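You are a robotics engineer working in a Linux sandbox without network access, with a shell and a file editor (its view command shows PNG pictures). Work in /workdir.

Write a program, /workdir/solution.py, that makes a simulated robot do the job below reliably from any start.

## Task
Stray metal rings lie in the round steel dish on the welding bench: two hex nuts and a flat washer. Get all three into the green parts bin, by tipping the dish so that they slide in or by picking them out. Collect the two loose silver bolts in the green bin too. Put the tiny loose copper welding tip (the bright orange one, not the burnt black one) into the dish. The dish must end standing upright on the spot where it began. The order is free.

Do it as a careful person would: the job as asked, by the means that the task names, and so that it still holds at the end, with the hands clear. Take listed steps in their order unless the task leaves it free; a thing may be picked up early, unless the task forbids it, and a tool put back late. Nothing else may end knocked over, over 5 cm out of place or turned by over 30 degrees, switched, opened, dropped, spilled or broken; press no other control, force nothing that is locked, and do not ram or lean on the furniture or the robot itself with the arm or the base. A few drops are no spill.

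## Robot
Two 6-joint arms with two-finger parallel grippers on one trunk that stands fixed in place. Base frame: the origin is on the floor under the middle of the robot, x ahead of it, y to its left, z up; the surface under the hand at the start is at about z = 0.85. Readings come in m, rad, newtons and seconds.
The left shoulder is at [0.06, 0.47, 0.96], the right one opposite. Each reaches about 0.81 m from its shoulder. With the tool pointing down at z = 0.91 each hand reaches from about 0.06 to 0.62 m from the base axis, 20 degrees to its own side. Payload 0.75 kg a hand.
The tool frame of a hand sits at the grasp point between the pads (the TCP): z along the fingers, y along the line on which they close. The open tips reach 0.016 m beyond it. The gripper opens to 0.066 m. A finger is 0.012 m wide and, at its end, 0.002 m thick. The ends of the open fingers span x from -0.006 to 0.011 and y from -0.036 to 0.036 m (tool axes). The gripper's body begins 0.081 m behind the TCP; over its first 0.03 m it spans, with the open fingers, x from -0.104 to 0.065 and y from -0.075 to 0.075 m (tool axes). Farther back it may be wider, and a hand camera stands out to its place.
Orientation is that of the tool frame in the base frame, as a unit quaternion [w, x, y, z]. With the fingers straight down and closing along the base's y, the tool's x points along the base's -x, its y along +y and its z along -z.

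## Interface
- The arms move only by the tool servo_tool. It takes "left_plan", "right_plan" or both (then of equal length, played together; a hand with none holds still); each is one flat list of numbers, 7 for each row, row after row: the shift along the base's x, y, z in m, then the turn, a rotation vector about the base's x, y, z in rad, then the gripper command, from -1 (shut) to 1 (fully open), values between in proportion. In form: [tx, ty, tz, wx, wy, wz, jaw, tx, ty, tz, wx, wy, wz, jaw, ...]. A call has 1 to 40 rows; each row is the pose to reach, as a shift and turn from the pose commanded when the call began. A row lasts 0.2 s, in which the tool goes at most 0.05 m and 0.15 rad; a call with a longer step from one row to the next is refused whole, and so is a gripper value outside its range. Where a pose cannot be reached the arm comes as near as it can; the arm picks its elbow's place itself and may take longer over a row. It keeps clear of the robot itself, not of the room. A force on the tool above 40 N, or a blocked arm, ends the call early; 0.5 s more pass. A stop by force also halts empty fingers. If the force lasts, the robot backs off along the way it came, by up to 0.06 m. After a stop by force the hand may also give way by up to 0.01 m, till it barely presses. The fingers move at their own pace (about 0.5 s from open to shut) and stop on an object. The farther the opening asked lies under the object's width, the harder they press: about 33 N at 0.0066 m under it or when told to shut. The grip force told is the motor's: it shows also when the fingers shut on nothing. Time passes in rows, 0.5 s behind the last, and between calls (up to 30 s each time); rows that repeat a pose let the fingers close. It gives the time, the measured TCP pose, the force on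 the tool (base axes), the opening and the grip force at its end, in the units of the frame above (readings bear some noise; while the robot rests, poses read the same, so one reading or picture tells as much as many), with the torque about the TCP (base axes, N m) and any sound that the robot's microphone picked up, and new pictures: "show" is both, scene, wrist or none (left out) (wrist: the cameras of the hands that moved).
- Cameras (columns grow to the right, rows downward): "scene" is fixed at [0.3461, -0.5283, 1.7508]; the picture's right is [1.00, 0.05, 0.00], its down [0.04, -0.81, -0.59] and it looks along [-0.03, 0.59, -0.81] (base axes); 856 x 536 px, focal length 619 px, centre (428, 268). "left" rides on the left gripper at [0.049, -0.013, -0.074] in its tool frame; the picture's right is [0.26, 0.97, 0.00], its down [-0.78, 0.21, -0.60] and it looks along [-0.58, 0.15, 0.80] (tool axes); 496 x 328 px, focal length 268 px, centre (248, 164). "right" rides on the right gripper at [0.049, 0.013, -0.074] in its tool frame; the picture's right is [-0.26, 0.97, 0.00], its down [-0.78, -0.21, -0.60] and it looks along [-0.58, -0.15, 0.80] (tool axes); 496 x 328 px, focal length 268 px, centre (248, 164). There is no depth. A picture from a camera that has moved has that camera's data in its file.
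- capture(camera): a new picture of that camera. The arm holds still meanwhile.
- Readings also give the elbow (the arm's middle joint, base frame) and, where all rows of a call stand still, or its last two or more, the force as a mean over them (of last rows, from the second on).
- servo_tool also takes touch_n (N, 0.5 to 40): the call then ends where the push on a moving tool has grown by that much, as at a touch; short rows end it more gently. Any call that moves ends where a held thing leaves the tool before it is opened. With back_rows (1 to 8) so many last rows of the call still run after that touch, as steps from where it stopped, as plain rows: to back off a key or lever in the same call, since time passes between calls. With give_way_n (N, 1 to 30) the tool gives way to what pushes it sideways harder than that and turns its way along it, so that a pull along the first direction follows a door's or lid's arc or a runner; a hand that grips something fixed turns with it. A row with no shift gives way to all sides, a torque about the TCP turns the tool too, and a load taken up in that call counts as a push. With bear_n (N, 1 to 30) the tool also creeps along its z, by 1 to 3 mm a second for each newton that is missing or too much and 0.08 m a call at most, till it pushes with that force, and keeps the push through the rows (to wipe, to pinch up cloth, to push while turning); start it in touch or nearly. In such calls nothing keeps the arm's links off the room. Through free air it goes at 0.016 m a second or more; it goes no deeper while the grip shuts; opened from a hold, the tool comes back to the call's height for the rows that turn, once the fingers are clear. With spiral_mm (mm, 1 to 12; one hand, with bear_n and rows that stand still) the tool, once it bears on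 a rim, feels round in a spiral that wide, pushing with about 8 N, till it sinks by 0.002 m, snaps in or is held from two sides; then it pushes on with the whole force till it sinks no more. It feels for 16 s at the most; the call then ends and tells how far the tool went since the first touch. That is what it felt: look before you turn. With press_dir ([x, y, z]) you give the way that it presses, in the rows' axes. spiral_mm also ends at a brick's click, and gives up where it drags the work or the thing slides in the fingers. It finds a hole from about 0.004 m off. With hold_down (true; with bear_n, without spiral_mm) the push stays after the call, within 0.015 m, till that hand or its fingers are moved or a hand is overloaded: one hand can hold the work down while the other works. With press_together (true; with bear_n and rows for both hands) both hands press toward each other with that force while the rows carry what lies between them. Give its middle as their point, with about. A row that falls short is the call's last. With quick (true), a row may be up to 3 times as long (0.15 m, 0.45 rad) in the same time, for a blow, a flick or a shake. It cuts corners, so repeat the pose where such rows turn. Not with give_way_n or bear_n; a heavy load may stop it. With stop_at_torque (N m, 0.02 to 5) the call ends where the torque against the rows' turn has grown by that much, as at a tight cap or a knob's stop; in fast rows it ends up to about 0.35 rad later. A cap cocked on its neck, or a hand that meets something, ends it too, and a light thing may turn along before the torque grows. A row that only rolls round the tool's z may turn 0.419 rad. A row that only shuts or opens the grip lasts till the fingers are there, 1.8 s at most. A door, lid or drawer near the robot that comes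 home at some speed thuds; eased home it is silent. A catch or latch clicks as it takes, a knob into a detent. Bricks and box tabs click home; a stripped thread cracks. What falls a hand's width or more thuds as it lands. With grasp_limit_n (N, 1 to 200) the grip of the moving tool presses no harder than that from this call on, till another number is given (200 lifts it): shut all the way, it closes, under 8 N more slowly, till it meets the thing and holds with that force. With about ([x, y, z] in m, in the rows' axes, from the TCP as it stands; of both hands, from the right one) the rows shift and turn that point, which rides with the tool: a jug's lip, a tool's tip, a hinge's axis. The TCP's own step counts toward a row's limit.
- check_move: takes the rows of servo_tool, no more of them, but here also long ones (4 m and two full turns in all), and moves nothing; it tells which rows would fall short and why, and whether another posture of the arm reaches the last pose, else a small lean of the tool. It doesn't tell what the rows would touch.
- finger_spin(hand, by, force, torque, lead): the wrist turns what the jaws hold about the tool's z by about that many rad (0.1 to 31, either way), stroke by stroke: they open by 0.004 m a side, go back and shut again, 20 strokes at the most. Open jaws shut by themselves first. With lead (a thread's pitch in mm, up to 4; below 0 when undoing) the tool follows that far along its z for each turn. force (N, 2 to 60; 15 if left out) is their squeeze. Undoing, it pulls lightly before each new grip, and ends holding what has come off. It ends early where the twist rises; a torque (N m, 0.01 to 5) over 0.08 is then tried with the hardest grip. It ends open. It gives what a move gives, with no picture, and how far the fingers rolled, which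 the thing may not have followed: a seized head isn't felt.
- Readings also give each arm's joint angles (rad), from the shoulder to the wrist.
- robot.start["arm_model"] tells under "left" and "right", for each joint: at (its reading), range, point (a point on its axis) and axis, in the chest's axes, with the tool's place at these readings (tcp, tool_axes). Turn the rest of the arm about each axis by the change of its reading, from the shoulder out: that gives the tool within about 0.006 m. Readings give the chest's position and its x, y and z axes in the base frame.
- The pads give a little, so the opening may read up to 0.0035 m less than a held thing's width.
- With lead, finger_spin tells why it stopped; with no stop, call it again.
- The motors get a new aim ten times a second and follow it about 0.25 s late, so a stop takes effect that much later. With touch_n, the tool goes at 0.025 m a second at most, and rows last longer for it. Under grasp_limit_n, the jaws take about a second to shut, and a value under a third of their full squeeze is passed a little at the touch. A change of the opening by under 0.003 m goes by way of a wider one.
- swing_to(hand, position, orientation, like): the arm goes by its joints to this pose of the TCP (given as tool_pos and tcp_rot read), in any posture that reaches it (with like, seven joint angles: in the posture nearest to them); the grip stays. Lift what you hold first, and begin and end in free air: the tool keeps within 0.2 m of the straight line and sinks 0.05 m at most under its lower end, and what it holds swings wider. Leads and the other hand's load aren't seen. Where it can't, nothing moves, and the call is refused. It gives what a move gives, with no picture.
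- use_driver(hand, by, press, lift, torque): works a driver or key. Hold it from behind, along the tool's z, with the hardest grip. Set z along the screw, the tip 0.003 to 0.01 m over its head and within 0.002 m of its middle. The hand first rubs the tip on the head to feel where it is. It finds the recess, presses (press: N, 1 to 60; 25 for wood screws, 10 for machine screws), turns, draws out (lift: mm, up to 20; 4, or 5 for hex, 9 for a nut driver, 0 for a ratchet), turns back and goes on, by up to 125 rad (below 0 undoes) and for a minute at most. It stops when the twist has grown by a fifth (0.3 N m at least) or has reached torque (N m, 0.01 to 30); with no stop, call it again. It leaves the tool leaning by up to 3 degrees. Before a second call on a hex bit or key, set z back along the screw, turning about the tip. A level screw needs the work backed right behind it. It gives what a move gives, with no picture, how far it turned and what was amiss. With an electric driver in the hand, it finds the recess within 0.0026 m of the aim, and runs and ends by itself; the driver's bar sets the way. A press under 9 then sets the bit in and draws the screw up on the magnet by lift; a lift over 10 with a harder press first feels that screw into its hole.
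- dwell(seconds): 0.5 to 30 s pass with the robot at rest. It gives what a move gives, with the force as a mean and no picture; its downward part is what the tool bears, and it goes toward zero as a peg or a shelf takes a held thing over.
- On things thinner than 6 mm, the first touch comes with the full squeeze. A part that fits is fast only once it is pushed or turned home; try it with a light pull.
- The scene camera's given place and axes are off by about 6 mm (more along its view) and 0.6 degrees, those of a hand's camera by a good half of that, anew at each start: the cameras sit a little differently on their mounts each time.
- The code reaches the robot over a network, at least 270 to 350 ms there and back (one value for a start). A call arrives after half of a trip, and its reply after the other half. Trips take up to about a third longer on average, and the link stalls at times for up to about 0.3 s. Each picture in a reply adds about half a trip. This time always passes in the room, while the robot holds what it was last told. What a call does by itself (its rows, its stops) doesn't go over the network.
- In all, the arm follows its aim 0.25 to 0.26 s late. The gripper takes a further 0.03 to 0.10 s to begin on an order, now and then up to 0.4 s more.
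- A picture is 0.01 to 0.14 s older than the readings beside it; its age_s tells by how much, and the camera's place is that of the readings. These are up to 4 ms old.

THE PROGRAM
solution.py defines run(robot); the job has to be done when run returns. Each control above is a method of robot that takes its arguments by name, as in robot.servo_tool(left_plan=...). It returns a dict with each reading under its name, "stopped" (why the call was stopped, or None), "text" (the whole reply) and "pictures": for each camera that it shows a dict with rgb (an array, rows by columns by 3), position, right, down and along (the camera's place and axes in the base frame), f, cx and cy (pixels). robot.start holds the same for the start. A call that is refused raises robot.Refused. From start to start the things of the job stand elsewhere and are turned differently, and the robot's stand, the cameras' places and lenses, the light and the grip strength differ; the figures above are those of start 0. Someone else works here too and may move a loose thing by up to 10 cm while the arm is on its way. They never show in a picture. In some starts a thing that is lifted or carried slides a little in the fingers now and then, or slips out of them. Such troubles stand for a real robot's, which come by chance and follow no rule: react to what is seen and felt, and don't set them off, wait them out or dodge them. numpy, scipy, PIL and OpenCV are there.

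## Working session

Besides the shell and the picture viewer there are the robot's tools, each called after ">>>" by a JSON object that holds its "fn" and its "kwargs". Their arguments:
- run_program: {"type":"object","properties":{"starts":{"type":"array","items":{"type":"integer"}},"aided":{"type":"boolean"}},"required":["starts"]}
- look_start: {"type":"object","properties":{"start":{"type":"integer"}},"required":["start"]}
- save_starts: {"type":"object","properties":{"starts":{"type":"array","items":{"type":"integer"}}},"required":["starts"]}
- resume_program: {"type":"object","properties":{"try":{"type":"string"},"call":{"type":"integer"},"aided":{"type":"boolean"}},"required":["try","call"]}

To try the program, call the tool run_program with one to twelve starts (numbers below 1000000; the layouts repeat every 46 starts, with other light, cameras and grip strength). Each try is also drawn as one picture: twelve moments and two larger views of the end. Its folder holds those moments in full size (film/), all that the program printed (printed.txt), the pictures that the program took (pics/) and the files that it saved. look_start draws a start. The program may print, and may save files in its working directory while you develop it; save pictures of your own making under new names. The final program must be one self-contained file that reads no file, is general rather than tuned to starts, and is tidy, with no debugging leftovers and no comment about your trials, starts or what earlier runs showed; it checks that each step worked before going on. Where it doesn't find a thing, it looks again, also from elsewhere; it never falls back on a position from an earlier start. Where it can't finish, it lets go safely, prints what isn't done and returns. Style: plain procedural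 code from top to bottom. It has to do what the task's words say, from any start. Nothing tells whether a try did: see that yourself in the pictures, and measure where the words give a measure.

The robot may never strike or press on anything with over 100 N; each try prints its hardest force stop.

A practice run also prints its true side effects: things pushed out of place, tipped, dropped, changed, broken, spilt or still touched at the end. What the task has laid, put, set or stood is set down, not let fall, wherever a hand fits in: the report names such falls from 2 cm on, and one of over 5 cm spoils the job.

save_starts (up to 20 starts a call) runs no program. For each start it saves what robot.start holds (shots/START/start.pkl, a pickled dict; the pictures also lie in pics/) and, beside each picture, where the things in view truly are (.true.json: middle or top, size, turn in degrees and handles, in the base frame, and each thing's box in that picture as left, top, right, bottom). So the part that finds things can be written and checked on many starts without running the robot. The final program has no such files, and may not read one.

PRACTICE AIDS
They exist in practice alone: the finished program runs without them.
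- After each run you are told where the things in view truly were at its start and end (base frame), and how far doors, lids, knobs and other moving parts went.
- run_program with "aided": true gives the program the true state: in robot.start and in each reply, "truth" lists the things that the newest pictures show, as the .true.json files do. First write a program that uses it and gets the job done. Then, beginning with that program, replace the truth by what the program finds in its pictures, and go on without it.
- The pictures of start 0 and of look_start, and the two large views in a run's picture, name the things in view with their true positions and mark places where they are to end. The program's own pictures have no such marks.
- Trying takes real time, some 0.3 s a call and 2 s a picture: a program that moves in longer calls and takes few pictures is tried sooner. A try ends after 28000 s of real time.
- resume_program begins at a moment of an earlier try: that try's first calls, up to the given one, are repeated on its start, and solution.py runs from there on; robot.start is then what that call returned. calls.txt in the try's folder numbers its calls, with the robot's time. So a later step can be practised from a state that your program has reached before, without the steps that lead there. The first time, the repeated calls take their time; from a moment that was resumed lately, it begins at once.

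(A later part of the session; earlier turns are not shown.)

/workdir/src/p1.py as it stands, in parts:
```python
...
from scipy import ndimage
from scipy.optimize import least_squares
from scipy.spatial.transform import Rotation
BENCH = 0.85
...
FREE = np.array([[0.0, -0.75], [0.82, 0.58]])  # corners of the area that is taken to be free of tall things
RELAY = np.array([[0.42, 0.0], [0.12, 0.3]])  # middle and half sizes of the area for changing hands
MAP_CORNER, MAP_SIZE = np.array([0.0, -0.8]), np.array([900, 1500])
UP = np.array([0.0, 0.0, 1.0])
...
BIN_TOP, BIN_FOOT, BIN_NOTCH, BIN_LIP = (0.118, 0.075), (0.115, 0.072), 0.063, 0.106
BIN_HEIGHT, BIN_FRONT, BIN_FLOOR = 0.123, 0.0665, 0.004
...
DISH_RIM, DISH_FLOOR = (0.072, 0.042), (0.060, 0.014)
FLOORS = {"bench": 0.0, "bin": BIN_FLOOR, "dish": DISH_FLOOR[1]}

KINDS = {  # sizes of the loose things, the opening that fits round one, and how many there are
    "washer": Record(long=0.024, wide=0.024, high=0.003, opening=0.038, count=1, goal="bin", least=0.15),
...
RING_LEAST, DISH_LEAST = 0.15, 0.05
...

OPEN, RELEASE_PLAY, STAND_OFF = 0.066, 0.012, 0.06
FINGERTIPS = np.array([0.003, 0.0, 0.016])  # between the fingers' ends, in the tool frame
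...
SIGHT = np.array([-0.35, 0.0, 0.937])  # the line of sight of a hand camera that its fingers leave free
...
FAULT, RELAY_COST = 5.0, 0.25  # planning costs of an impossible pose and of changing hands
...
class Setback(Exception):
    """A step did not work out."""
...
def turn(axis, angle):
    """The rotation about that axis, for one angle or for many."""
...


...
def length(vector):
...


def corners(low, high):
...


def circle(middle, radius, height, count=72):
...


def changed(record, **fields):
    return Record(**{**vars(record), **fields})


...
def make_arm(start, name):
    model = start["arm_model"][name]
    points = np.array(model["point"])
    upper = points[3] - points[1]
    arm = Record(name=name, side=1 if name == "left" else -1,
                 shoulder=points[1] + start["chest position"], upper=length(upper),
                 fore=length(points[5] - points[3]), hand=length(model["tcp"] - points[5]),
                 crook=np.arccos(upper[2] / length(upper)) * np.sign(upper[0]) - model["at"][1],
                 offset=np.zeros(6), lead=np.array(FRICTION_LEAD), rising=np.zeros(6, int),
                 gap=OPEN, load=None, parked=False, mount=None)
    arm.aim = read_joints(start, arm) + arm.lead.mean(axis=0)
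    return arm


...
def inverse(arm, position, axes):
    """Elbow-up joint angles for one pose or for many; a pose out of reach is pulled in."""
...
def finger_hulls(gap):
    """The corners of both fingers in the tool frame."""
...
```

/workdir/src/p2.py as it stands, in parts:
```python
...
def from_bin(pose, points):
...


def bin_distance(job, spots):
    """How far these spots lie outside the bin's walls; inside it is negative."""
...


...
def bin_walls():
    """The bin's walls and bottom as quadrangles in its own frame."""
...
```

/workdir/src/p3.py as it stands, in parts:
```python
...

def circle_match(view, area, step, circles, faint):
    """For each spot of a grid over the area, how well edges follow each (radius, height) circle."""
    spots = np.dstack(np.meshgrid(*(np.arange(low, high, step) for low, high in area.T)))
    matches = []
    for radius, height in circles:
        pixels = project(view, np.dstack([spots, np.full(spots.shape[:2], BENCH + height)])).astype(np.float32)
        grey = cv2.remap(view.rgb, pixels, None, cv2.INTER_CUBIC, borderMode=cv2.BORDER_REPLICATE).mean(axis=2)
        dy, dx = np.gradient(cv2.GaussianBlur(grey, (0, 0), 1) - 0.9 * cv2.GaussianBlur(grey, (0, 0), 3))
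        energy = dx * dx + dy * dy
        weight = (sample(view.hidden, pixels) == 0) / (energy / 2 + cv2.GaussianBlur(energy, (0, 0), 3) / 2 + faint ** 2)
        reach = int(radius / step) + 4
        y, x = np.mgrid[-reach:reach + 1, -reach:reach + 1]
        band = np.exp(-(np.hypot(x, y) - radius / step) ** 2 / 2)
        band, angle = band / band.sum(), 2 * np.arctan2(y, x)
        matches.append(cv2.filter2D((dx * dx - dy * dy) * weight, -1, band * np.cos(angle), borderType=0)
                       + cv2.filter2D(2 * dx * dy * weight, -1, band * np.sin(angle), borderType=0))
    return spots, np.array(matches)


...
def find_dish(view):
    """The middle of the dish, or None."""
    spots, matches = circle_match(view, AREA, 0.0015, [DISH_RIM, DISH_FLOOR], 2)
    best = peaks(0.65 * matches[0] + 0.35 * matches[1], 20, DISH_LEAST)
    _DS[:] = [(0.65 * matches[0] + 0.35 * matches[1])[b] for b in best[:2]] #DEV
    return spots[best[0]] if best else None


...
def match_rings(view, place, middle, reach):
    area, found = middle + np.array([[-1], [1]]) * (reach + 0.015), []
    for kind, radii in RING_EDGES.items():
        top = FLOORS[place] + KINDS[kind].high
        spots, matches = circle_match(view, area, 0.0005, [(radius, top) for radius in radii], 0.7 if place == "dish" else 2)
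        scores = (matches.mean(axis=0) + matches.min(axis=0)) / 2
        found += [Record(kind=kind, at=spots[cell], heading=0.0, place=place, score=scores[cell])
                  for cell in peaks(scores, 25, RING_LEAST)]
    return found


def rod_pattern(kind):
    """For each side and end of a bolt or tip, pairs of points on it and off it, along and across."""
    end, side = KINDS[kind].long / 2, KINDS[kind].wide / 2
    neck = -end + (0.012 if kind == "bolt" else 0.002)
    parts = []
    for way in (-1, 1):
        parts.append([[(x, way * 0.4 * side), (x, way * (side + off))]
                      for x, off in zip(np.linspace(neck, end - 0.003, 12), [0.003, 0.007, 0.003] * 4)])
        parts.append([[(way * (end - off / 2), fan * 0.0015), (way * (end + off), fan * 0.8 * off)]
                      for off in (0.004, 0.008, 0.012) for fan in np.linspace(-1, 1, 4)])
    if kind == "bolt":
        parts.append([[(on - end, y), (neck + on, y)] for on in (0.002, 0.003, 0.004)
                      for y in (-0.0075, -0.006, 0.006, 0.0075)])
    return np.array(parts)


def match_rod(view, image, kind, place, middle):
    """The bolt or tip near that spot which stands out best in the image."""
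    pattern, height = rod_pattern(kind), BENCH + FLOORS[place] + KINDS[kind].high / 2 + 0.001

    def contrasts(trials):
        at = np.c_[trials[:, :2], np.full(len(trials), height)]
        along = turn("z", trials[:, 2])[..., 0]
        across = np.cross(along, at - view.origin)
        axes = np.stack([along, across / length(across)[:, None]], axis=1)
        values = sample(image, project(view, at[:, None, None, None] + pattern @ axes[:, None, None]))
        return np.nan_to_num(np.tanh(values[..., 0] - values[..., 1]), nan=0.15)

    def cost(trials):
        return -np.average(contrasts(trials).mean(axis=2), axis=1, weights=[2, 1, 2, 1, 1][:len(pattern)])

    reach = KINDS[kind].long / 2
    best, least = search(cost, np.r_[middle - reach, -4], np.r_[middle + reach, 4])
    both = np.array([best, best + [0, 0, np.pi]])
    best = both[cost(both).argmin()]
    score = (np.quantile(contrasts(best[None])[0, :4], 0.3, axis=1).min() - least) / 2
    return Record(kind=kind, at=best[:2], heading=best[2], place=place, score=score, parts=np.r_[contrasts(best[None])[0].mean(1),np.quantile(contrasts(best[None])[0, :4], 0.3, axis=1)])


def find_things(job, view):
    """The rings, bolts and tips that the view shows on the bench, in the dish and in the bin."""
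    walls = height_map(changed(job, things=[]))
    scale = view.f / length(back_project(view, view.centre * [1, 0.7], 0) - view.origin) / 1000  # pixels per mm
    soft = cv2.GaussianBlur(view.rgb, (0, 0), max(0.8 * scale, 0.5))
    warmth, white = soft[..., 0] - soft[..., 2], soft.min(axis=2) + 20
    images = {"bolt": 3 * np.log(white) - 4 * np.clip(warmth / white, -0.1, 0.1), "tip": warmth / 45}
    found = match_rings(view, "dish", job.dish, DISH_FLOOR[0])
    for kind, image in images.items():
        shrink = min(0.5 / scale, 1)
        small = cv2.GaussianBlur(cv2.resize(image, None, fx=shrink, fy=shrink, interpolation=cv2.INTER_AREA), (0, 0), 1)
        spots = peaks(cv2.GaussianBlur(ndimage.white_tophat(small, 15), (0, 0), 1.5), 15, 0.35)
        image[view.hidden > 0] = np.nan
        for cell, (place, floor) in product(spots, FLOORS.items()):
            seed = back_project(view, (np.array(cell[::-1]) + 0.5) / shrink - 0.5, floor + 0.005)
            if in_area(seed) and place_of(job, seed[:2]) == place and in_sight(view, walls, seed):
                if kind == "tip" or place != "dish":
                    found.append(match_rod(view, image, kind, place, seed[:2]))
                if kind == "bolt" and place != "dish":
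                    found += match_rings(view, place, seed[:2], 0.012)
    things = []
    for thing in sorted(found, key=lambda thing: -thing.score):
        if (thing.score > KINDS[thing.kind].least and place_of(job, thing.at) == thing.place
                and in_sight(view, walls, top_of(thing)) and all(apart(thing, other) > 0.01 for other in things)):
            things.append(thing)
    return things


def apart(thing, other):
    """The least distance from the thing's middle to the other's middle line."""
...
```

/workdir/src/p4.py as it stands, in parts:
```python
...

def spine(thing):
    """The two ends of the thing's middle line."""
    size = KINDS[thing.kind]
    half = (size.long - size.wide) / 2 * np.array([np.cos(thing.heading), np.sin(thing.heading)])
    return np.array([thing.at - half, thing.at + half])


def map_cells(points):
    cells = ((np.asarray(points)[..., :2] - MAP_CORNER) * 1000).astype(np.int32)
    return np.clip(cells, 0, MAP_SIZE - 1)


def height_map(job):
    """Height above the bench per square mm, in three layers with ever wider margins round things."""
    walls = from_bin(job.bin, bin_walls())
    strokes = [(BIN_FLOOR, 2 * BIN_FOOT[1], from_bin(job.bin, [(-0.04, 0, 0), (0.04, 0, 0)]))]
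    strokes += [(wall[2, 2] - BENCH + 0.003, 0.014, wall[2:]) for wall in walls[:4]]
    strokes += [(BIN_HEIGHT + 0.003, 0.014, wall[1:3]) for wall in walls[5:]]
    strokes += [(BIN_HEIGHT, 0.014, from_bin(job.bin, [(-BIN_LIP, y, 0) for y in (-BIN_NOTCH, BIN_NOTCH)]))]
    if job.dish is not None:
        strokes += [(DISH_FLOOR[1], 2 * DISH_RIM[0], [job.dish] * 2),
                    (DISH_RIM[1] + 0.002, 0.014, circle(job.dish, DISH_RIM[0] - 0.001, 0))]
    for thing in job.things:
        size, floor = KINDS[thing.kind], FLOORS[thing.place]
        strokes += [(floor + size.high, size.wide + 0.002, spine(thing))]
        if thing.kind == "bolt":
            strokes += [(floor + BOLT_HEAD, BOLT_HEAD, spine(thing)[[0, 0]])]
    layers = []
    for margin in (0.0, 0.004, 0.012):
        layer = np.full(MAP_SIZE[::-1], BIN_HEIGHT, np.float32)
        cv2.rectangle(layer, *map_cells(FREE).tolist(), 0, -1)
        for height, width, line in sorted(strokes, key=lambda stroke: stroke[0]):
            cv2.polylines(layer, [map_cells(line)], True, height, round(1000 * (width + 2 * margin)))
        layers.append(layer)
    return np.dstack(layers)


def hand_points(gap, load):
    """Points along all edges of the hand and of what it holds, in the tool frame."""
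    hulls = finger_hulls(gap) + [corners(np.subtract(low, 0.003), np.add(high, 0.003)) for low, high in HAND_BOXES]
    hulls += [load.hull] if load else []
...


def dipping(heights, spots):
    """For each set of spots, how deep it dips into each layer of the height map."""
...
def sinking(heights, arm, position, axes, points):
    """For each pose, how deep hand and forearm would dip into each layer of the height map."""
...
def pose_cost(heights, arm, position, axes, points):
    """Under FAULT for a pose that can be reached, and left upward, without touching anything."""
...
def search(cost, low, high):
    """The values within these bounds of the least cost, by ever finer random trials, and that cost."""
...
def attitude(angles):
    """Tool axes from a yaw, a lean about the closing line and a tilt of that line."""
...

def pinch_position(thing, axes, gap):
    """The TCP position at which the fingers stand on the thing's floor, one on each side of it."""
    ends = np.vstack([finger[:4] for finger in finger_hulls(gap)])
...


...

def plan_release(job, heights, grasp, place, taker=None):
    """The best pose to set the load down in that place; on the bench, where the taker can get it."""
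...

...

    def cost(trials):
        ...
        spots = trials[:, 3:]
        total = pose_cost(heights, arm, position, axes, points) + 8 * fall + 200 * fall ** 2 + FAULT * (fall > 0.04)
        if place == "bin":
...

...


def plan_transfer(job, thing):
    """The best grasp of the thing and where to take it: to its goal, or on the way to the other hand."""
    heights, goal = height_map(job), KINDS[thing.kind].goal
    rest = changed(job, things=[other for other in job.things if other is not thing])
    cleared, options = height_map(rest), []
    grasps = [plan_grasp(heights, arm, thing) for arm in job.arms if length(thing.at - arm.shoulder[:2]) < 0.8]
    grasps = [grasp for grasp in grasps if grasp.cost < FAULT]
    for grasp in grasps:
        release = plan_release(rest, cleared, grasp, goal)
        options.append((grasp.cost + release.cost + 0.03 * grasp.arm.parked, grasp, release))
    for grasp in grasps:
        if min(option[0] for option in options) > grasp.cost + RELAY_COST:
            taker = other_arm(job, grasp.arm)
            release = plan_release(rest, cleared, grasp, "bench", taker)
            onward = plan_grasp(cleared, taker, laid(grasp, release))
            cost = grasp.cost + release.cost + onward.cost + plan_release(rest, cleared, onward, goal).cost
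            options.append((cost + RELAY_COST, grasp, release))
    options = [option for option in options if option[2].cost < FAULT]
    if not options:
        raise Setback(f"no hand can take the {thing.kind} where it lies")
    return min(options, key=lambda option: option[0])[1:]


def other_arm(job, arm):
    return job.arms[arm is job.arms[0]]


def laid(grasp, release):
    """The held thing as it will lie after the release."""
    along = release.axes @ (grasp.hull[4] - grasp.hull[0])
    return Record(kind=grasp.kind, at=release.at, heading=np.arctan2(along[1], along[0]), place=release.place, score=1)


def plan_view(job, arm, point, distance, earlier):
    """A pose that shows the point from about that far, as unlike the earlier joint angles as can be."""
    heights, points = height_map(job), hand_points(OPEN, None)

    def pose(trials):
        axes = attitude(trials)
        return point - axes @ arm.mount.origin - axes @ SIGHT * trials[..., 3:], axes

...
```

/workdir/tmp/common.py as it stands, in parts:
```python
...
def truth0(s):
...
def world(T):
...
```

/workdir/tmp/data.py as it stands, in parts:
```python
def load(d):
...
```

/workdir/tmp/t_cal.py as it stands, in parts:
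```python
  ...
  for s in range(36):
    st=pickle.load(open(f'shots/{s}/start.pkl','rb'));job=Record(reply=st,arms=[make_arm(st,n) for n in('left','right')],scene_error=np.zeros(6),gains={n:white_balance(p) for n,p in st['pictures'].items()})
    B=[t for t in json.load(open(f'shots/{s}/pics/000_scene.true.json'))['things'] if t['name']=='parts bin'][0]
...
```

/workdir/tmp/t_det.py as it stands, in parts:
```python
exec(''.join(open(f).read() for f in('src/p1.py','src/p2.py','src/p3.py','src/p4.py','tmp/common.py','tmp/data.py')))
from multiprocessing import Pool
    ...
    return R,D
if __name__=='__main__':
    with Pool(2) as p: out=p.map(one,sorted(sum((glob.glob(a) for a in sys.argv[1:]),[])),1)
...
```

View /workdir/tmp/v.png

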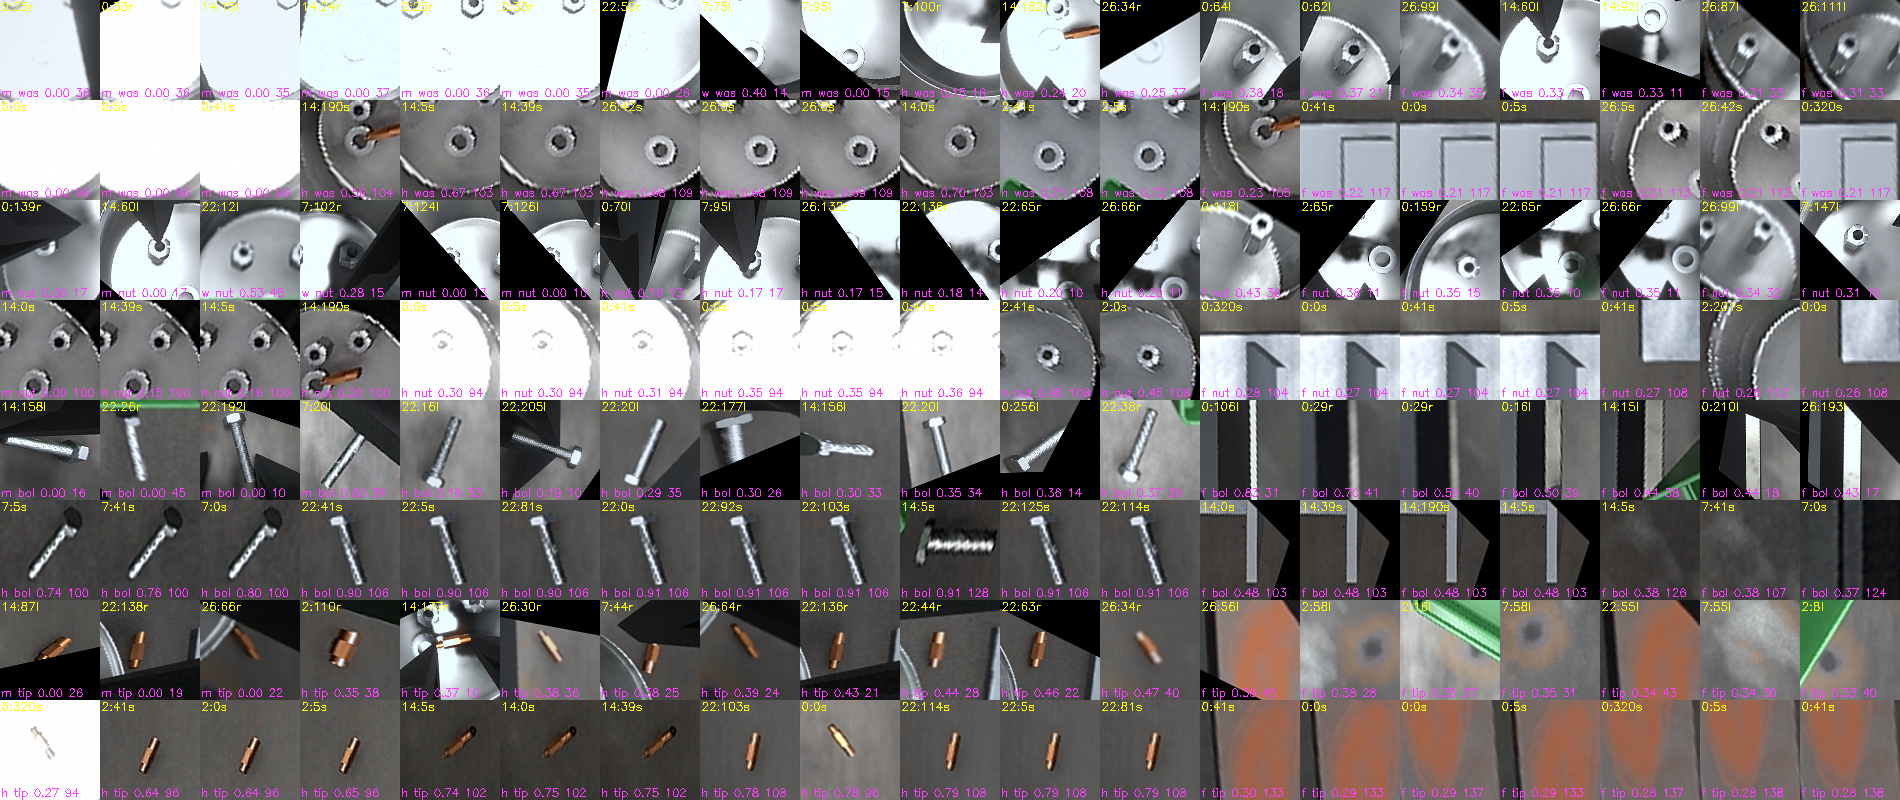

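```bash
cd /workdir && python - <<'E'
s=open('src/p3.py').read()
s=s.replace("for off in (0.004, 0.008, 0.012) for fan in np.linspace(-1, 1, 4)])","for off in (0.004, 0.006, 0.008, 0.011) for fan in (-1, 0, 1)])")
s=s.replace("fan * 0.8 * off","fan * 0.7 * off").replace("[0, :4], 0.3, axis=1)","[0, :4], 0.25, axis=1)")
open('src/p3.py','w').write(s)
E
grep -n PLAN runs/009_start0/notes.txt | head -3; sed -n '/PLAN washer/,/PUT/p' runs/009_start0/notes.txt | cut -c1-170 | head -40;  sed -n '/PLAN bolt/,/PUT/p' runs/009_start22/notes.txt | cut -c1-170 | head -40; grep -h TOUCH runs/009*/notes.txt | cut -c1-80
```

```text
40:[58] PLAN washer [ 0.37  -0.159] left [-64. -35.   3.] 0.25 bin [0.5239 0.0435] [-25. -20.   4.] 0.003 0.04
53:[72] PLAN washer [ 0.37  -0.159] left [-64. -35.   3.] 0.25 bin [0.5239 0.0435] [-25. -20.   4.] 0.003 0.04
59:[77] PLAN washer [ 0.366 -0.214] right [98.  8.  1.] 0.05 bench [0.3    0.0736] [-178.    9.   -1.] 0.001 0.02
[58] PLAN washer [ 0.37  -0.159] left [-64. -35.   3.] 0.25 bin [0.5239 0.0435] [-25. -20.   4.] 0.003 0.04
[58] travel left [ 0.351 -0.127  0.933] top 1.0 t 144.2
[59]    move left 1 miss [-2.8 -2.6 -3.2] lag [  2. -20.  10.  -5. -18.   6.] [0 1 0 1 0 0] [-11.4, 28.3, -8.0] 0.0381
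[61]    move left 4 miss [ 1.5 -1.5 -3.1] lag [  5. -29.   6.  -4.  -8.   4.] [1 1 1 1 0 0] [5.5, -15.0, 3.0] 0.0381
[63]    move left 2 miss [0.  3.6 4.2] lag [  3.  -7. -17.  -5.   2.   3.] [1 1 0 1 1 0] [-13.0, 26.6, -2.9] 0.0381
[65]    move left 2 miss [-0.5  1.  -0.6] lag [  2.  -4. -24.   0.   2.   1.] [1 1 0 1 1 0] [-14.1, 28.6, -1.1] 0.0381
[66]    move left 1 miss [ 0.  -1.7  1.5] lag [  1. -17.   8.   7. -18.  -4.] [1 1 0 1 1 0] [-15.7, 31.7, -2.1] 0.0381
[67]    move left 1 miss [ 1.5  0.  -1.8] lag [ -1. -40.  21.   2. -17.  -5.] [1 0 1 1 0 0] [11.5, -25.1, 3.0] 0.0381
[68]    move left 1 miss [ 1.7 -0.6  1.3] lag [ -1. -37.  23.   2. -17.  -3.] [1 0 1 1 0 0] [11.5, -26.6, 5.9] 0.0381
[69]    move left 1 miss [ 1.5 -0.5  2.5] lag [ -1. -31.  13.   2. -10.  -3.] [1 0 1 1 0 0] [11.4, -26.6, 5.7] 0.0377
[69] TOUCH washer 0.007 [ 1.5 -0.5 -4.5]
[71] GAP 0.0
[71] SETBACK the fingers missed the washer
[72] PLAN washer [ 0.37  -0.159] left [-64. -35.   3.] 0.25 bin [0.5239 0.0435] [-25. -20.   4.] 0.003 0.04
[72] travel left [ 0.351 -0.127  0.933] top 0.97 t 171.5
[73]    move left 5 miss [ 1.5 -1.5 -9.5] lag [  2. -53.  -9.  -5.   1.  -0.] [1 0 0 1 1 0] [5.3, -12.0, -4.6] 0.03
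[74]    move left 1 miss [ 0.1  1.1 -1.2] lag [  0. -51.  -1.  -3.  -7.   2.] [1 0 1 1 0 0] [14.8, -31.0, 4.0] 0.0381
[76]    move left 2 miss [ 0.7 -0.5 -2.6] lag [ -1. -12.   8.   1. -12.  -2.] [1 1 1 1 0 0] [2.9, -5.0, 6.6] 0.0381
[77] SETBACK the washer is not where it was
[77] PLAN washer [ 0.366 -0.214] right [98.  8.  1.] 0.05 bench [0.3    0.0736] [-178.    9.   -1.] 0.001 0.02
[77] travel left [0.23 0.47 1.06] top 1.0 t 181.5
[78]    move left 4 miss [-0.3  0.6  0.2] lag [ -0. -11. -11.  -3.  -1.   3.] [1 1 0 1 1 1] [-10.9, 27.3, -8.6] 0.0381
[80]    move left 1 miss [-3.2 -1.5  4.4] lag [  2. -21.   6.  -3.   0.   0.] [1 0 1 0 1 1] [10.5, -2.4, 5.4] 0.0659
[81] travel right [ 0.366 -0.202  0.94 ] top 0.91 t 194.7
[82]    move right 1 miss [ 0.7 -0.9 -0.1] lag [ 5. -7. -9.  0. -1. -2.] [1 1 0 0 0 0] [-8.5, -10.4, -1.1] 0.0381
[85]    move right 2 miss [0.1 0.1 0.2] lag [-2. -7.  4.  1. -2.  4.] [0 1 1 0 0 0] [1.2, 2.8, 6.8] 0.0381
[87]    move right 1 miss [-0.6  0.1  0.7] lag [-4. -6.  4.  3. -4.  7.] [0 1 1 0 0 1] [2.1, 1.4, 5.5] 0.0381
[88]    move right 1 miss [ 0.3 -0.4  1.5] lag [-2. -4.  6. -0. -8. 12.] [0 1 1 0 0 1] [1.8, 1.5, 5.0] 0.0381
[89]    move right 1 miss [-0.  -1.1  1.5] lag [-1. -2.  2. -1. -7. 12.] [0 1 1 0 0 1] [0.5, 1.8, 8.7] 0.0377
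[90]    move right 1 miss [-0.  -1.1  3.5] lag [  8.   2.   5.   1. -13.   1.] [1 1 1 0 0 1] [0.7, -3.5, 11.6] 0.0377
[90] TOUCH washer 0.005 [-0.  -1.1 -1.5]
[92] GAP 0.0222
[92] travel right [0.296 0.073 0.879] top 1.015 t 210.9
[93]    move right 7 miss [ -0.8   2.2 -11.6] lag [  0. -35. -17.   2.   7.  -4.] [1 0 0 0 1 0] [0.1, 1.2, -8.0] 0.0222
[94]    move right 1 miss [ 0.7 -2.1  1.6] lag [  4.  -1. -19.  -2.   1.  -0.] [1 1 0 0 1 0] [-8.2, -25.1, -7.8] 0.0222
[96]    move right 7 miss [-0.6 -1.  -5.4] lag [ 3. -5. -7.  1.  3.  4.] [1 1 1 0 0 1] [1.6, 3.2, 6.5] 0.0222
[97]    move right 1 miss [-1.   0.3 -0.2] lag [  2. -12.   6.  -1.  -8.   3.] [1 1 1 0 0 1] [-0.1, -0.5, 4.3] 0.0222
[98] PUT [{'name': 'washer', 'centre': [0.291, 0.075, 0.858], 'size': [0.024, 0.024, 0.003], 'yaw': -103.0, 'tilt': 5, 'foot_top_z': [0.855, 0.861]}]
[99] PLAN washer [0.3    0.0736] left [-108.    0.    0.] 0.01 bin [0.525  0.0677] [-24. -12.   3.] 0.003 0.03
[99] travel right [ 0.23 -0.47  1.06] top 0.985 t 224.1
[171] PLAN bolt [0.405 0.059] left [-70.  -9.   0.] 0.01 bench [ 0.3015 -0.0218] [ 1. -9. -0.] 0.0 0.01
[171] travel right [ 0.23 -0.47  1.06] top 0.985 t 350.3
[172]    move right 6 miss [ -2.    1.  -10.6] lag [ -1. -63.   2.   2.  -5.   5.] [1 0 0 1 1 0] [2.8, 1.9, -7.7] 0.0272
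[173]    move right 1 miss [-1.5  1.6  8.3] lag [ -4. -17.  -6.  -1.  10.   4.] [0 0 1 0 1 1] [9.3, 1.4, 4.9] 0.066
[174] travel left [0.403 0.065 0.927] top 0.91 t 361.9
[175]    move left 1 miss [-0.   0.8 -2.7] lag [ -1.  -1. -31.  -6.   7.   7.] [0 1 0 0 0 1] [-14.1, 16.9, -1.0] 0.038
[178]    move left 2 miss [ 0.2  0.6 -0.6] lag [-3. -3. -6. -4.  2.  1.] [0 1 1 0 0 1] [3.9, -2.7, 6.4] 0.038
[180]    move left 1 miss [-0.1 -0.3  0.1] lag [-2. -7.  3. -4. -7. -2.] [0 1 1 0 0 0] [2.7, -0.9, 6.2] 0.038
[181]    move left 1 miss [-0.8 -0.4  0.3] lag [-0. -2. -7. -4.  3. -3.] [0 1 1 0 0 0] [3.0, -3.0, 9.5] 0.0379
[182]    move left 1 miss [ 1.2 -3.4  5.9] lag [ -0.  -6. -13.  -2.  -2.  -1.] [0 1 0 0 1 0] [-14.7, 17.0, -0.9] 0.038
[182] TOUCH bolt 0.003 [ 1.2 -3.4  2.9]
[184] GAP 0.0084
[184] travel left [ 0.304 -0.022  0.879] top 1.015 t 377.2
[185]    !! servo_tool stopped in row 8 (left hand): the held thing left the tool; the commanded pose is now the measured one [('stopped in row 8 (left hand)', 'the held 
[185] SETBACK stopped in row 8 (left hand): the held thing left the tool; the commanded pose is now the measured one
[186] PLAN bolt [0.586 0.087] left [92. 28. -4.] 0.2 bench [ 0.3025 -0.0182] [-160.   27.   -3.] 0.0 0.01
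[186] travel left [0.581 0.119 0.92 ] top 0.91 t 382.1
[188]    move left 1 miss [ 4.4  3.  -0.6] lag [  5.  14. -78.   1.  46. -25.] [1 1 0 0 0 0] [-17.1, 9.2, -0.2] 0.038
[191]    move left 3 miss [ -6.3   3.4 -14.9] lag [-3. -6.  0. -1. -2.  3.] [0 1 1 1 0 0] [6.3, -3.7, 5.7] 0.038
[193]    move left 1 miss [ 4.2 -4.1 12.2] lag [  1.  -8.  -7.  -7. -10.  11.] [0 1 0 1 0 1] [-29.6, 17.6, -1.5] 0.038
[194]    move left 2 miss [2.3 1.9 1.3] lag [ -2.  -0. -11.  -3.   3.  -1.] [0 1 1 0 0 1] [7.7, -3.7, 5.3] 0.038
[195]    move left 1 miss [0.5 2.1 1.5] lag [-2. -9.  2. -4. -4.  7.] [0 1 0 0 1 0] [-28.6, 17.7, 1.0] 0.0378
[196]    move left 1 miss [2.7 1.2 4.1] lag [ -2.  -9.  17.  -5. -18.   9.] [0 1 1 0 0 1] [14.8, -5.8, 13.1] 0.0388
[196] TOUCH bolt 0.005 [ 2.7  1.2 -0.9]
[198] GAP 0.0084
[198] travel left [ 0.298 -0.02   0.878] top 1.045 t 404.9
[199]    move left 10 miss [  0.3  -1.9 -23.7] lag [  1. -52.  -8.   1.   6.  -8.] [0 0 0 1 1 0] [13.0, -8.1, -2.7] 0.0084
[201]    move left 1 miss [  0.8  -1.5 -18.9] lag [ -5. -53.   6.   8.  -2.  -0.] [0 0 0 1 1 1] [9.2, -32.7, 6.6] 0.0083
[203]    move left 9 miss [-1.9 -4.2  1.1] lag [ -1. -14.  18.   6. -12.  -3.] [0 1 1 0 0 0] [1.6, -6.8, 5.3] 0.0082
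[204]    move left 1 miss [-1.  -1.5  4.6] lag [  9.  -8.  21.   3. -15.  -9.] [1 1 1 1 0 0] [2.1, -21.0, 13.1] 0.0083
[205] PUT [{'name': 'bolt', 'centre': [0.405, 0.052, 0.859], 'size': [0.058, 0.02, 0.017], 'yaw': -76.0, 'tilt': 0, 'foot_top_z': [0.85, 0.867]}, {'name': 'bolt', 'centre
[206] PLAN bolt [0.405 0.052] left [-75.  -9.   0.] 0.01 bench [ 0.3055 -0.0944] [-122.   -4.   18.] 0.004 0.03
[206] travel left [0.403 0.058 0.927] top 1.0 t 425.4
[207]    move left 7 miss [ 0.9  4.8 -2.4] lag [  2. -40. -28.   5.   3.   7.] [1 0 0 1 1 1] [-0.9, 2.7, -10.2] 0.0203
[208]    move left 1 miss [-1.1  1.8 -9.5] lag [  5. -45.  -3.  -4.  -3.  -1.] [1 0 1 0 0 0] [19.4, -23.4, 7.2] 0.0383
[210]    move left 4 miss [2.4 0.  6.6] lag [ 1. -6.  4. -5. -6.  4.] [1 1 1 0 0 1] [2.4, -3.7, 6.3] 0.0383
[212]    move left 3 miss [2.3 2.6 0.6] lag [-6. -4.  2. -1. -5. -4.] [1 1 1 0 0 1] [4.2, -3.5, 6.6] 0.0383
[214]    move left 1 miss [1.3 0.7 0.1] lag [ -5.  -3.   0.   2.  -3. -10.] [0 1 1 0 0 0] [3.8, -3.1, 6.9] 0.0383
[215]    move left 1 miss [-0.7  2.1 -0.3] lag [ -6.  -3.   1.   2. -13.  -7.] [0 1 1 0 0 0] [-2.5, 5.1, 9.1] 0.0384
[216]    move left 1 miss [-0.7  2.1  1.7] lag [ -6.  -1.   3.   2. -18.  -6.] [0 1 1 0 0 1] [-1.9, 5.1, 11.3] 0.0385
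[69] TOUCH washer 0.007 [ 1.5 -0.5 -4.5]
[90] TOUCH washer 0.005 [-0.  -1.1 -1.5]
[111] TOUCH washer 0.003 [0.1 0.3 0.2]
[124] TOUCH washer 0.005 [ 0.4 -0.2 -2.2]
[145] TOUCH nut 0.005 [ 0.2 -0.4 -1.6]
[165] TOUCH nut 0.005 [-1.2  0.1 -1.6]
[185] TOUCH nut 0.001 [-1.6 -2.7  5.9]
[196] TOUCH nut 0.001 [ 2.  -1.4  5.4]
[216] TOUCH nut 0.005 [ 0.7  0.8 -1.3]
[235] TOUCH bolt 0.003 [ 0.6 -0.1 -0.6]
[247] TOUCH bolt 0.003 [ 0.  -0.2 -0.6]
[259] TOUCH bolt 0.003 [ 0.5  0.4 -1. ]
[279] TOUCH bolt 0.005 [-0.4 -0.2 -1. ]
[299] TOUCH tip 0.003 [-0.3  1.   0.1]
[65] TOUCH washer 0.003 [ 1.3 -1.  -0.7]
[80] TOUCH washer 0.003 [-0.1  0.5  0.7]
[95] TOUCH washer 0.003 [ 0.4 -0.3  0.1]
[109] TOUCH nut 0.001 [-0.1 -1.6  3.1]
[120] TOUCH nut 0.001 [-0.6 -1.4  3.2]
[134] TOUCH nut 0.001 [-0.4 -2.4  3.3]
[148] TOUCH nut 0.001 [ 0.2 -0.3  3.4]
[169] TOUCH tip 0.003 [1.3 1.  1.3]
[70] TOUCH washer 0.007 [-0.1  0.9 -2.7]
[96] TOUCH nut 0.005 [ 0.3 -0.3 -3. ]
[116] TOUCH nut 0.005 [-0.6  0.5 -2.6]
[137] TOUCH bolt 0.005 [ 0.4  0.5 -2.7]
[158] TOUCH bolt 0.005 [ 0.5  0.4 -2.7]
[180] TOUCH tip 0.007 [ 0.8  2.1 -3.1]
[69] TOUCH washer 0.005 [ 1.7 -0.3 -2.8]
[142] TOUCH nut 0.005 [ 0.  -1.3 -2.8]
[162] TOUCH nut 0.005 [ 0.2  0.5 -2.4]
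[182] TOUCH bolt 0.003 [ 1.2 -3.4  2.9]
[196] TOUCH bolt 0.005 [ 2.7  1.2 -0.9]
[217] TOUCH bolt 0.005 [-0.1  1.9 -0.2]
[240] TOUCH bolt 0.007 [ 0.4  0.1 -3.1]
[260] TOUCH bolt 0.005 [-0.9 -0.4 -2.2]
[280] TOUCH tip 0.005 [ 0.3  0.6 -1.7]
[71] TOUCH washer 0.007 [-0.1 -1.1 -3. ]
[92] TOUCH washer 0.003 [ 3.5 -3.4  2.5]
[104] TOUCH washer 0.003 [ 0.4 -0.9 -0.1]
[117] TOUCH washer 0.005 [-0.5  0.4 -2.4]
[138] TOUCH nut 0.005 [ 0.2  1.3 -2.5]
[157] TOUCH nut 0.005 [ 0.3  0.5 -2.7]
[179] TOUCH nut 0.005 [-1.1 -0.3 -2.8]
[200] TOUCH nut 0.007 [ 2.5  0.8 -3.5]
[220] TOUCH bolt 0.005 [ 0.2 -0.5 -1.9]
[233] TOUCH bolt 0.005 [-0.1 -0.6 -2.2]
[253] TOUCH bolt 0.005 [ 0.1  0.4 -2. ]
[275] TOUCH tip 0.007 [ 0.7  0.8 -3.8]
[68] TOUCH washer 0.007 [ 2.5 -1.3 -3.6]
[87] TOUCH washer 0.007 [ 2.  -1.9 -2.9]
[106] TOUCH washer 0.005 [ 1.   0.8 -1.9]
[131] TOUCH nut 0.007 [ 0.9 -0.7 -4.8]
[149] TOUCH nut 0.001 [-0.2 -1.7  4.2]
[164] TOUCH nut 0.007 [ 1.1 -1.2 -4.9]
[178] TOUCH nut 0.001 [ 0.6 -1.3  2.5]
[197] TOUCH bolt 0.007 [-0.1 -0.8 -4.7]
[217] TOUCH bolt 0.005 [-0.  -1.  -2.1]
[238] TOUCH tip 0.005 [ 0.1  0.7 -1.7]
```

```bash
cd /workdir && mkdir -p bak && cp -r src bak/src_a && python - <<'E'
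import re
# ---------------- p1
s=open('src/p1.py').read()
a=s.index('KINDS = {');b=s.index('OPEN, RELEASE_PLAY')
s=s[:a]+'''# The loose things: sizes, the opening that fits round one, how many there are, where they belong,
# and the score from which a match in a picture is believed.
KINDS = {
    "washer": Record(long=0.024, wide=0.024, high=0.003, opening=0.038, count=1, goal="bin", sure=0.45),
    "nut": Record(long=0.018, wide=0.018, high=0.008, opening=0.033, count=2, goal="bin", sure=0.45),
    "bolt": Record(long=0.058, wide=0.010, high=0.014, opening=0.038, count=2, goal="bin", sure=0.55),
    "tip": Record(long=0.028, wide=0.007, high=0.007, opening=0.034, count=1, goal="dish", sure=0.5),
}
LIKELY = 0.3  # the score that is enough where the thing is already expected
BOLT_HEAD = 0.019
RING_EDGES = {"washer": (0.0062, 0.0118), "nut": (0.0043, 0.0084)}  # radii of the hole and the outline
NEAR, FAR = 0.2, 0.33  # distances for a close look and for an overview

'''+s[b:]
s=s.replace("gap=OPEN, load=None, parked=False, mount=None)","gap=OPEN, load=None, parked=False, mount=None, tried=[])")
s=s.replace("from scipy.optimize import least_squares","from scipy.optimize import least_squares, lsq_linear")
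s=s.replace('''MAP_CORNER, MAP_SIZE''','''SWEEP = np.array(list(product((0.35, 0.6), (0.0, 0.25, 0.5, -0.25, -0.5))))  # spots that cover the bench
MAP_CORNER, MAP_SIZE''',1)
open('src/p1.py','w').write(s)

# ---------------- p3
s=open('src/p3.py').read()
s=s.replace("20, DISH_LEAST)","20, 0.38)").replace("25, RING_LEAST)","25, LIKELY)")
s=re.sub(r"    _DS\[:\].*\n","",s)
s=re.sub(r", parts=np.r_\[.*\]\)\n",")\n",s)
s=s.replace("KINDS[thing.kind].least","LIKELY")
open('src/p3.py','w').write(s)

# ---------------- p4
s=open('src/p4.py').read()
a=s.index('def spine');b=s.index('def map_cells')
s=s[:a]+'''def direction(heading):
    return np.array([np.cos(heading), np.sin(heading)])


def spine(thing):
    """The two ends of the thing's middle line, a bolt's head first."""
    size = KINDS[thing.kind]
    return thing.at + np.outer([-0.5, 0.5], (size.long - size.wide) * direction(thing.heading))


'''+s[b:]
a=s.index('def height_map');b=s.index('def hand_points')
s=s[:a]+'''def obstacles(job):
    """All that is known to stand on the bench, as lines with a height and a width."""
    strokes = []
    if job.bin is not None:
        walls = from_bin(job.bin, bin_walls())
        strokes += [(BIN_FLOOR, 2 * BIN_FOOT[1], from_bin(job.bin, [(-0.04, 0, 0), (0.04, 0, 0)]))]
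        strokes += [(wall[2, 2] - BENCH + 0.003, 0.014, wall[2:]) for wall in walls[:4]]
        strokes += [(BIN_HEIGHT + 0.003, 0.014, wall[1:3]) for wall in walls[5:]]
        strokes += [(BIN_HEIGHT, 0.014, from_bin(job.bin, [(-BIN_LIP, y, 0) for y in (-BIN_NOTCH, BIN_NOTCH)]))]
    if job.dish is not None:
        strokes += [(DISH_FLOOR[1], 2 * DISH_RIM[0], [job.dish] * 2),
                    (DISH_RIM[1] + 0.002, 0.014, circle(job.dish, DISH_RIM[0] - 0.001))]
    for thing in job.things:
        size, floor = KINDS[thing.kind], FLOORS[thing.place]
        strokes += [(floor + size.high, size.wide + 0.002, spine(thing))]
        if thing.kind == "bolt":
            strokes += [(floor + BOLT_HEAD, BOLT_HEAD, spine(thing)[[0, 0]])]
    return sorted(strokes, key=lambda stroke: stroke[0])


def height_map(job):
    """Height above the bench per square mm, in three layers with ever wider margins round things."""
    layers = np.full((3, *MAP_SIZE[::-1]), BIN_HEIGHT, np.float32)
    for layer, margin in zip(layers, (0.0, 0.004, 0.012)):
        if job.bin is not None and job.dish is not None:
            cv2.rectangle(layer, *map_cells(FREE).tolist(), 0, -1)
        for height, width, line in obstacles(job):
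            cv2.polylines(layer, [map_cells(line)], True, height, round(1000 * (width + 2 * margin)))
    return np.dstack(layers)


'''+s[b:]
a=s.index('def pinch_position');b=s.index('def plan_release')
s=s[:a]+'''def staleness(arm, position, axes):
    """How much each pose is like those that the arm has tried since the last success."""
    joints = inverse(arm, position, axes)
    return sum(np.exp(-length((joints - other) * [2, 1, 1, 1.5, 1.5, 0.5])) for other in arm.tried)


def pinch_pose(thing, values, gap):
    """The pose with the fingers on the floor on both sides of the thing, from an attitude and a shift along it."""
    axes, spot = attitude(values), thing.at + values[..., 3:] * direction(thing.heading)
    ends = np.vstack([finger[:4] for finger in finger_hulls(gap)])
    middle = FINGERTIPS - np.multiply.outer(np.tanh(3 * axes[..., 2, 0]), [0.003, 0, 0])
    middle = (axes @ middle[..., None])[..., 0] - axes[..., 2] * KINDS[thing.kind].high / 2
    height = BENCH + FLOORS[thing.place] - (axes[..., 2, :] @ ends.T).min(axis=-1, keepdims=True)
    return np.concatenate([spot - middle[..., :2], height], axis=-1), axes


def pinch_cost(heights, arm, thing, values, gap):
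    position, axes = pinch_pose(thing, values, gap)
    return np.maximum(*(pose_cost(heights, arm, position - back * axes[..., 2], axes, hand_points(gap, None))
                        for back in (0, STAND_OFF)))


def plan_grasp(heights, arm, thing, endwise=False):
    """That arm's best grasp, across the thing or by its two ends."""
    size = KINDS[thing.kind]
    sizes = np.array([size.wide, size.long, size.high] if endwise else [size.long, size.wide, size.high])
    opening = min(size.long + 0.014, OPEN) if endwise else size.opening
    skew_limit = 0.008 / size.long if endwise else np.inf if thing.kind in RING_EDGES else 0.8
    tilt, shank = 0.6 * size.high / opening, sizes[0] - size.wide

    def cost(trials):
        position, axes = pinch_pose(thing, trials, opening)
        skew = np.arcsin(np.abs(axes[:, :2, 1] @ direction(thing.heading + endwise * np.pi / 2))) / skew_limit
        return (pinch_cost(heights, arm, thing, trials, opening) + trials ** 2 @ [0, 0.4, 4, 150]
                + np.where(skew < 1, 0.2 * skew ** 2 + 0.3 * skew ** 4, FAULT + skew)
                + 0.1 * staleness(arm, position, axes))

    values, least = search(cost, [-np.pi, -0.85, -tilt, -0.15 * shank], [np.pi, 0.8, tilt, 0.35 * shank])
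    position, axes = pinch_pose(thing, values, sizes[1])
    middle = np.r_[thing.at, BENCH + FLOORS[thing.place] + size.high / 2] - position
    hull = (middle + corners(-sizes / 2, sizes / 2) @ turn("z", values[0]).T) @ axes
    return Record(arm=arm, kind=thing.kind, values=values, opening=opening, span=sizes[1], hull=hull,
                  cost=least + 0.3 * endwise)


'''+s[b:]
s=s.replace("FAULT * (fall > 0.04)","FAULT * (fall > 0.035)")
a=s.index('def plan_transfer')
s=s[:a]+'''def plan_transfer(job, thing):
    """The best grasp of the thing and where to take it: to its goal, or to the bench for a better grasp."""
    heights, goal = height_map(job), KINDS[thing.kind].goal
    arms = [arm for arm in job.arms if length(thing.at - arm.shoulder[:2]) < 0.8]
    grasps = [plan_grasp(heights, arm, thing) for arm in arms]
    grasps += [plan_grasp(heights, grasp.arm, thing, endwise=True)
               for grasp in grasps if grasp.cost > 0.4 and thing.kind not in RING_EDGES]
    grasps = [grasp for grasp in grasps if grasp.cost < FAULT]
    options = []
    for grasp in grasps:
        release = plan_release(job, heights, grasp, goal)
        options.append((grasp.cost + release.cost + 0.03 * grasp.arm.parked, grasp, release))
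    for grasp, taker in product(grasps, job.arms):
        if min(option[0] for option in options) > grasp.cost + RELAY_COST:
            release = plan_release(job, heights, grasp, "bench", taker)
            onward = plan_grasp(heights, taker, laid(grasp, release))
            cost = grasp.cost + release.cost + onward.cost + plan_release(job, heights, onward, goal).cost
            options.append((cost + RELAY_COST, grasp, release))
    options = [option for option in options if option[2].cost < FAULT]
    if not options:
        raise Setback(f"no hand can take the {thing.kind} where it lies")
    return min(options, key=lambda option: option[0])[1:]


def laid(grasp, release):
    """The held thing as it will lie after the release."""
    along = release.axes @ max(grasp.hull[[4, 2]] - grasp.hull[0], key=length)
    return Record(kind=grasp.kind, at=release.at, heading=np.arctan2(along[1], along[0]), place=release.place, score=1)


def plan_view(heights, arm, point, distance):
    """The arm's best pose to show the point from about that far."""
    points = hand_points(OPEN, None)

    def pose(trials):
        axes = attitude(trials)
        return point - axes @ arm.mount.origin - axes @ SIGHT * trials[..., 3:], axes

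    def cost(trials):
        position, axes = pose(trials)
        sight = axes @ SIGHT
        total = pose_cost(heights, arm, position, axes, points)
        total += FAULT * (sinking(heights, arm, position, axes, points)[:, 2] > -0.025)
        total += (dipping(heights, point - np.linspace(0.03 * sight, 0.2 * sight, 20, axis=1)) > 0) @ [0.5, 0, 0.3]
        total += 2 * np.log(trials[:, 3] / distance) ** 2 + (np.arctan2(length(sight[:, :2]), -sight[:, 2]) - 0.45) ** 2
        total += 3 * np.maximum(0.2 - position[:, 0], 0) + 0.1 * (1 + axes[:, 2, 2])
        return total + 0.5 * staleness(arm, position, axes)

    best, least = search(cost, [-np.pi, -0.75, -0.6, 0.8 * distance], [np.pi, 0.75, 0.6, 2.5 * distance])
    return Record(arm=arm, pose=pose(best), cost=least + 0.03 * arm.parked)


'''
open('src/p4.py','w').write(s)
s=open('src/p1.py').read()
a=s.index('def circle');b=s.index('def changed')
s=s[:a]+'''def direction(heading):
    return np.stack([np.cos(heading), np.sin(heading)], axis=-1)


'''+s[b:]
open('src/p1.py','w').write(s)
s=open('src/p4.py').read()
s=s.replace('''def direction(heading):
    return np.array([np.cos(heading), np.sin(heading)])


''','').replace('''        strokes += [(DISH_FLOOR[1], 2 * DISH_RIM[0], [job.dish] * 2),
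                    (DISH_RIM[1] + 0.002, 0.014, circle(job.dish, DISH_RIM[0] - 0.001))]''','''        rim = job.dish + (DISH_RIM[0] - 0.001) * direction(np.radians(np.arange(0, 360, 5)))
        strokes += [(DISH_FLOOR[1], 2 * DISH_RIM[0], [job.dish] * 2), (DISH_RIM[1] + 0.002, 0.014, rim)]''')
open('src/p4.py','w').write(s)
E
grep -n "circle(" src/*.py
cat > tmp/t_plan.py <<'E'
exec(''.join(open(f).read() for f in('src/p1.py','src/p2.py','src/p3.py','src/p4.py','tmp/common.py')))
from multiprocessing import Pool
cv2.setNumThreads(1)
def one(s):
    st=pickle.load(open(f'shots/{s}/start.pkl','rb'));job=Record(arms=[make_arm(st,n) for n in('left','right')])
    job.bin,job.dish,things=world(truth0(s));rng=np.random.default_rng(s);out=[]
    for th in things:
        job.things=[x for x in things if x is not th];H=height_map(job)
        for rep in range(1 if th.kind=='nut' else 3):
            for _ in range(1000):
                t=changed(th,at=th.at+rng.uniform(.04,.10)*direction(rng.uniform(0,7)),heading=th.heading+rng.normal()*.2)
                S=np.linspace(*spine(t),9);r=KINDS[t.kind].wide/2+.004*(t.kind=='bolt');W=np.linspace(th.at,t.at,20)
                if t.place=='dish': ok=length(t.at-job.dish)<.06-r
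                else: ok=bin_distance(job,S).min()>r and bin_distance(job,W).min()>r and length(S-job.dish).min()>.075+r and t.at[0]>.245
                if ok and all(apart(t,o)>r+KINDS[o.kind].wide/2 for o in job.things): break
            G=[plan_grasp(H,a,t) for a in job.arms if length(t.at-a.shoulder[:2])<.8]
            if t.kind not in RING_EDGES and min([g.cost for g in G]+[9])>.4: G+=[plan_grasp(H,g.arm,t,True) for g in G]
            g=min(G,key=lambda g:g.cost) if G else None
            out.append((s,t.kind,t.at.round(3),round(float(bin_distance(job,S).min()),3),round(float(length(t.at-job.dish)),3),round(float(min(apart(t,o) for o in job.things)),3),round(float(g.cost),2) if g else 99,g and g.values.round(2),g and float(g.span)))
    return out
if __name__=='__main__':
    with Pool(2) as p: R=sum(p.map(one,range(36),1),[])
    for k in KINDS:
        c=np.array([r[6] for r in R if r[1]==k]);print(k,len(c),'>0.3',(c>.3).sum(),'>0.6',(c>.6).sum(),'fault',(c>=5).sum())
    for r in R:
        if r[6]>.7: print(*r)
E
export OMP_NUM_THREADS=1 OPENBLAS_NUM_THREADS=1; time python tmp/t_plan.py
```

```text
washer 108 >0.3 0 >0.6 0 fault 0
nut 72 >0.3 2 >0.6 2 fault 2
bolt 216 >0.3 11 >0.6 2 fault 2
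tip 108 >0.3 26 >0.6 12 fault 12
1 tip [ 0.706 -0.053] 0.127 0.304 0.29 6.45 [ 0.31 -0.85  0.1   0.  ] 0.028
3 tip [ 0.546 -0.052] 0.018 0.169 0.152 6.46 [ 2.12 -0.39 -0.12 -0.  ] 0.007
4 tip [0.644 0.096] 0.087 0.302 0.29 5.84 [-0.05 -0.58 -0.    0.  ] 0.007
4 tip [0.694 0.078] 0.118 0.342 0.327 6.11 [-0.78 -0.81 -0.08  0.  ] 0.028
7 tip [ 0.454 -0.086] 0.131 0.085 0.067 5.87 [0.08 0.21 0.1  0.  ] 0.028
14 tip [0.583 0.06 ] 0.091 0.249 0.239 5.75 [ 0.99 -0.85 -0.02  0.  ] 0.028
14 tip [0.56  0.073] 0.065 0.237 0.225 5.99 [2.71 0.24 0.02 0.  ] 0.007
15 tip [ 0.515 -0.068] 0.038 0.102 0.091 5.71 [-1.22  0.68 -0.09 -0.  ] 0.007
17 nut [ 0.341 -0.207] 0.155 0.051 0.022 5.32 [0.95 0.33 0.08 0.  ] 0.018
17 tip [ 0.43  -0.081] 0.012 0.104 0.088 6.37 [ 2.07 -0.21  0.1   0.  ] 0.028
20 bolt [0.517 0.28 ] 0.012 0.323 0.136 8.76 [ 0.16 -0.23  0.13  0.  ] 0.058
21 tip [0.482 0.109] 0.017 0.224 0.207 6.41 [-0.45  0.08 -0.03  0.01] 0.007
21 tip [0.471 0.122] 0.004 0.23 0.212 6.71 [-0.27  0.28 -0.06  0.  ] 0.007
22 tip [ 0.615 -0.3  ] 0.136 0.089 0.058 5.83 [-0.77  0.08  0.05 -0.  ] 0.007
24 nut [ 0.445 -0.239] 0.213 0.051 0.021 5.56 [ 2.19  0.19 -0.14  0.  ] 0.018
31 bolt [0.569 0.044] 0.011 0.31 0.24 6.54 [-1.28 -0.54  0.04  0.02] 0.01
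real	4m27.156s
user	8m18.408s
sys	0m14.579s
```

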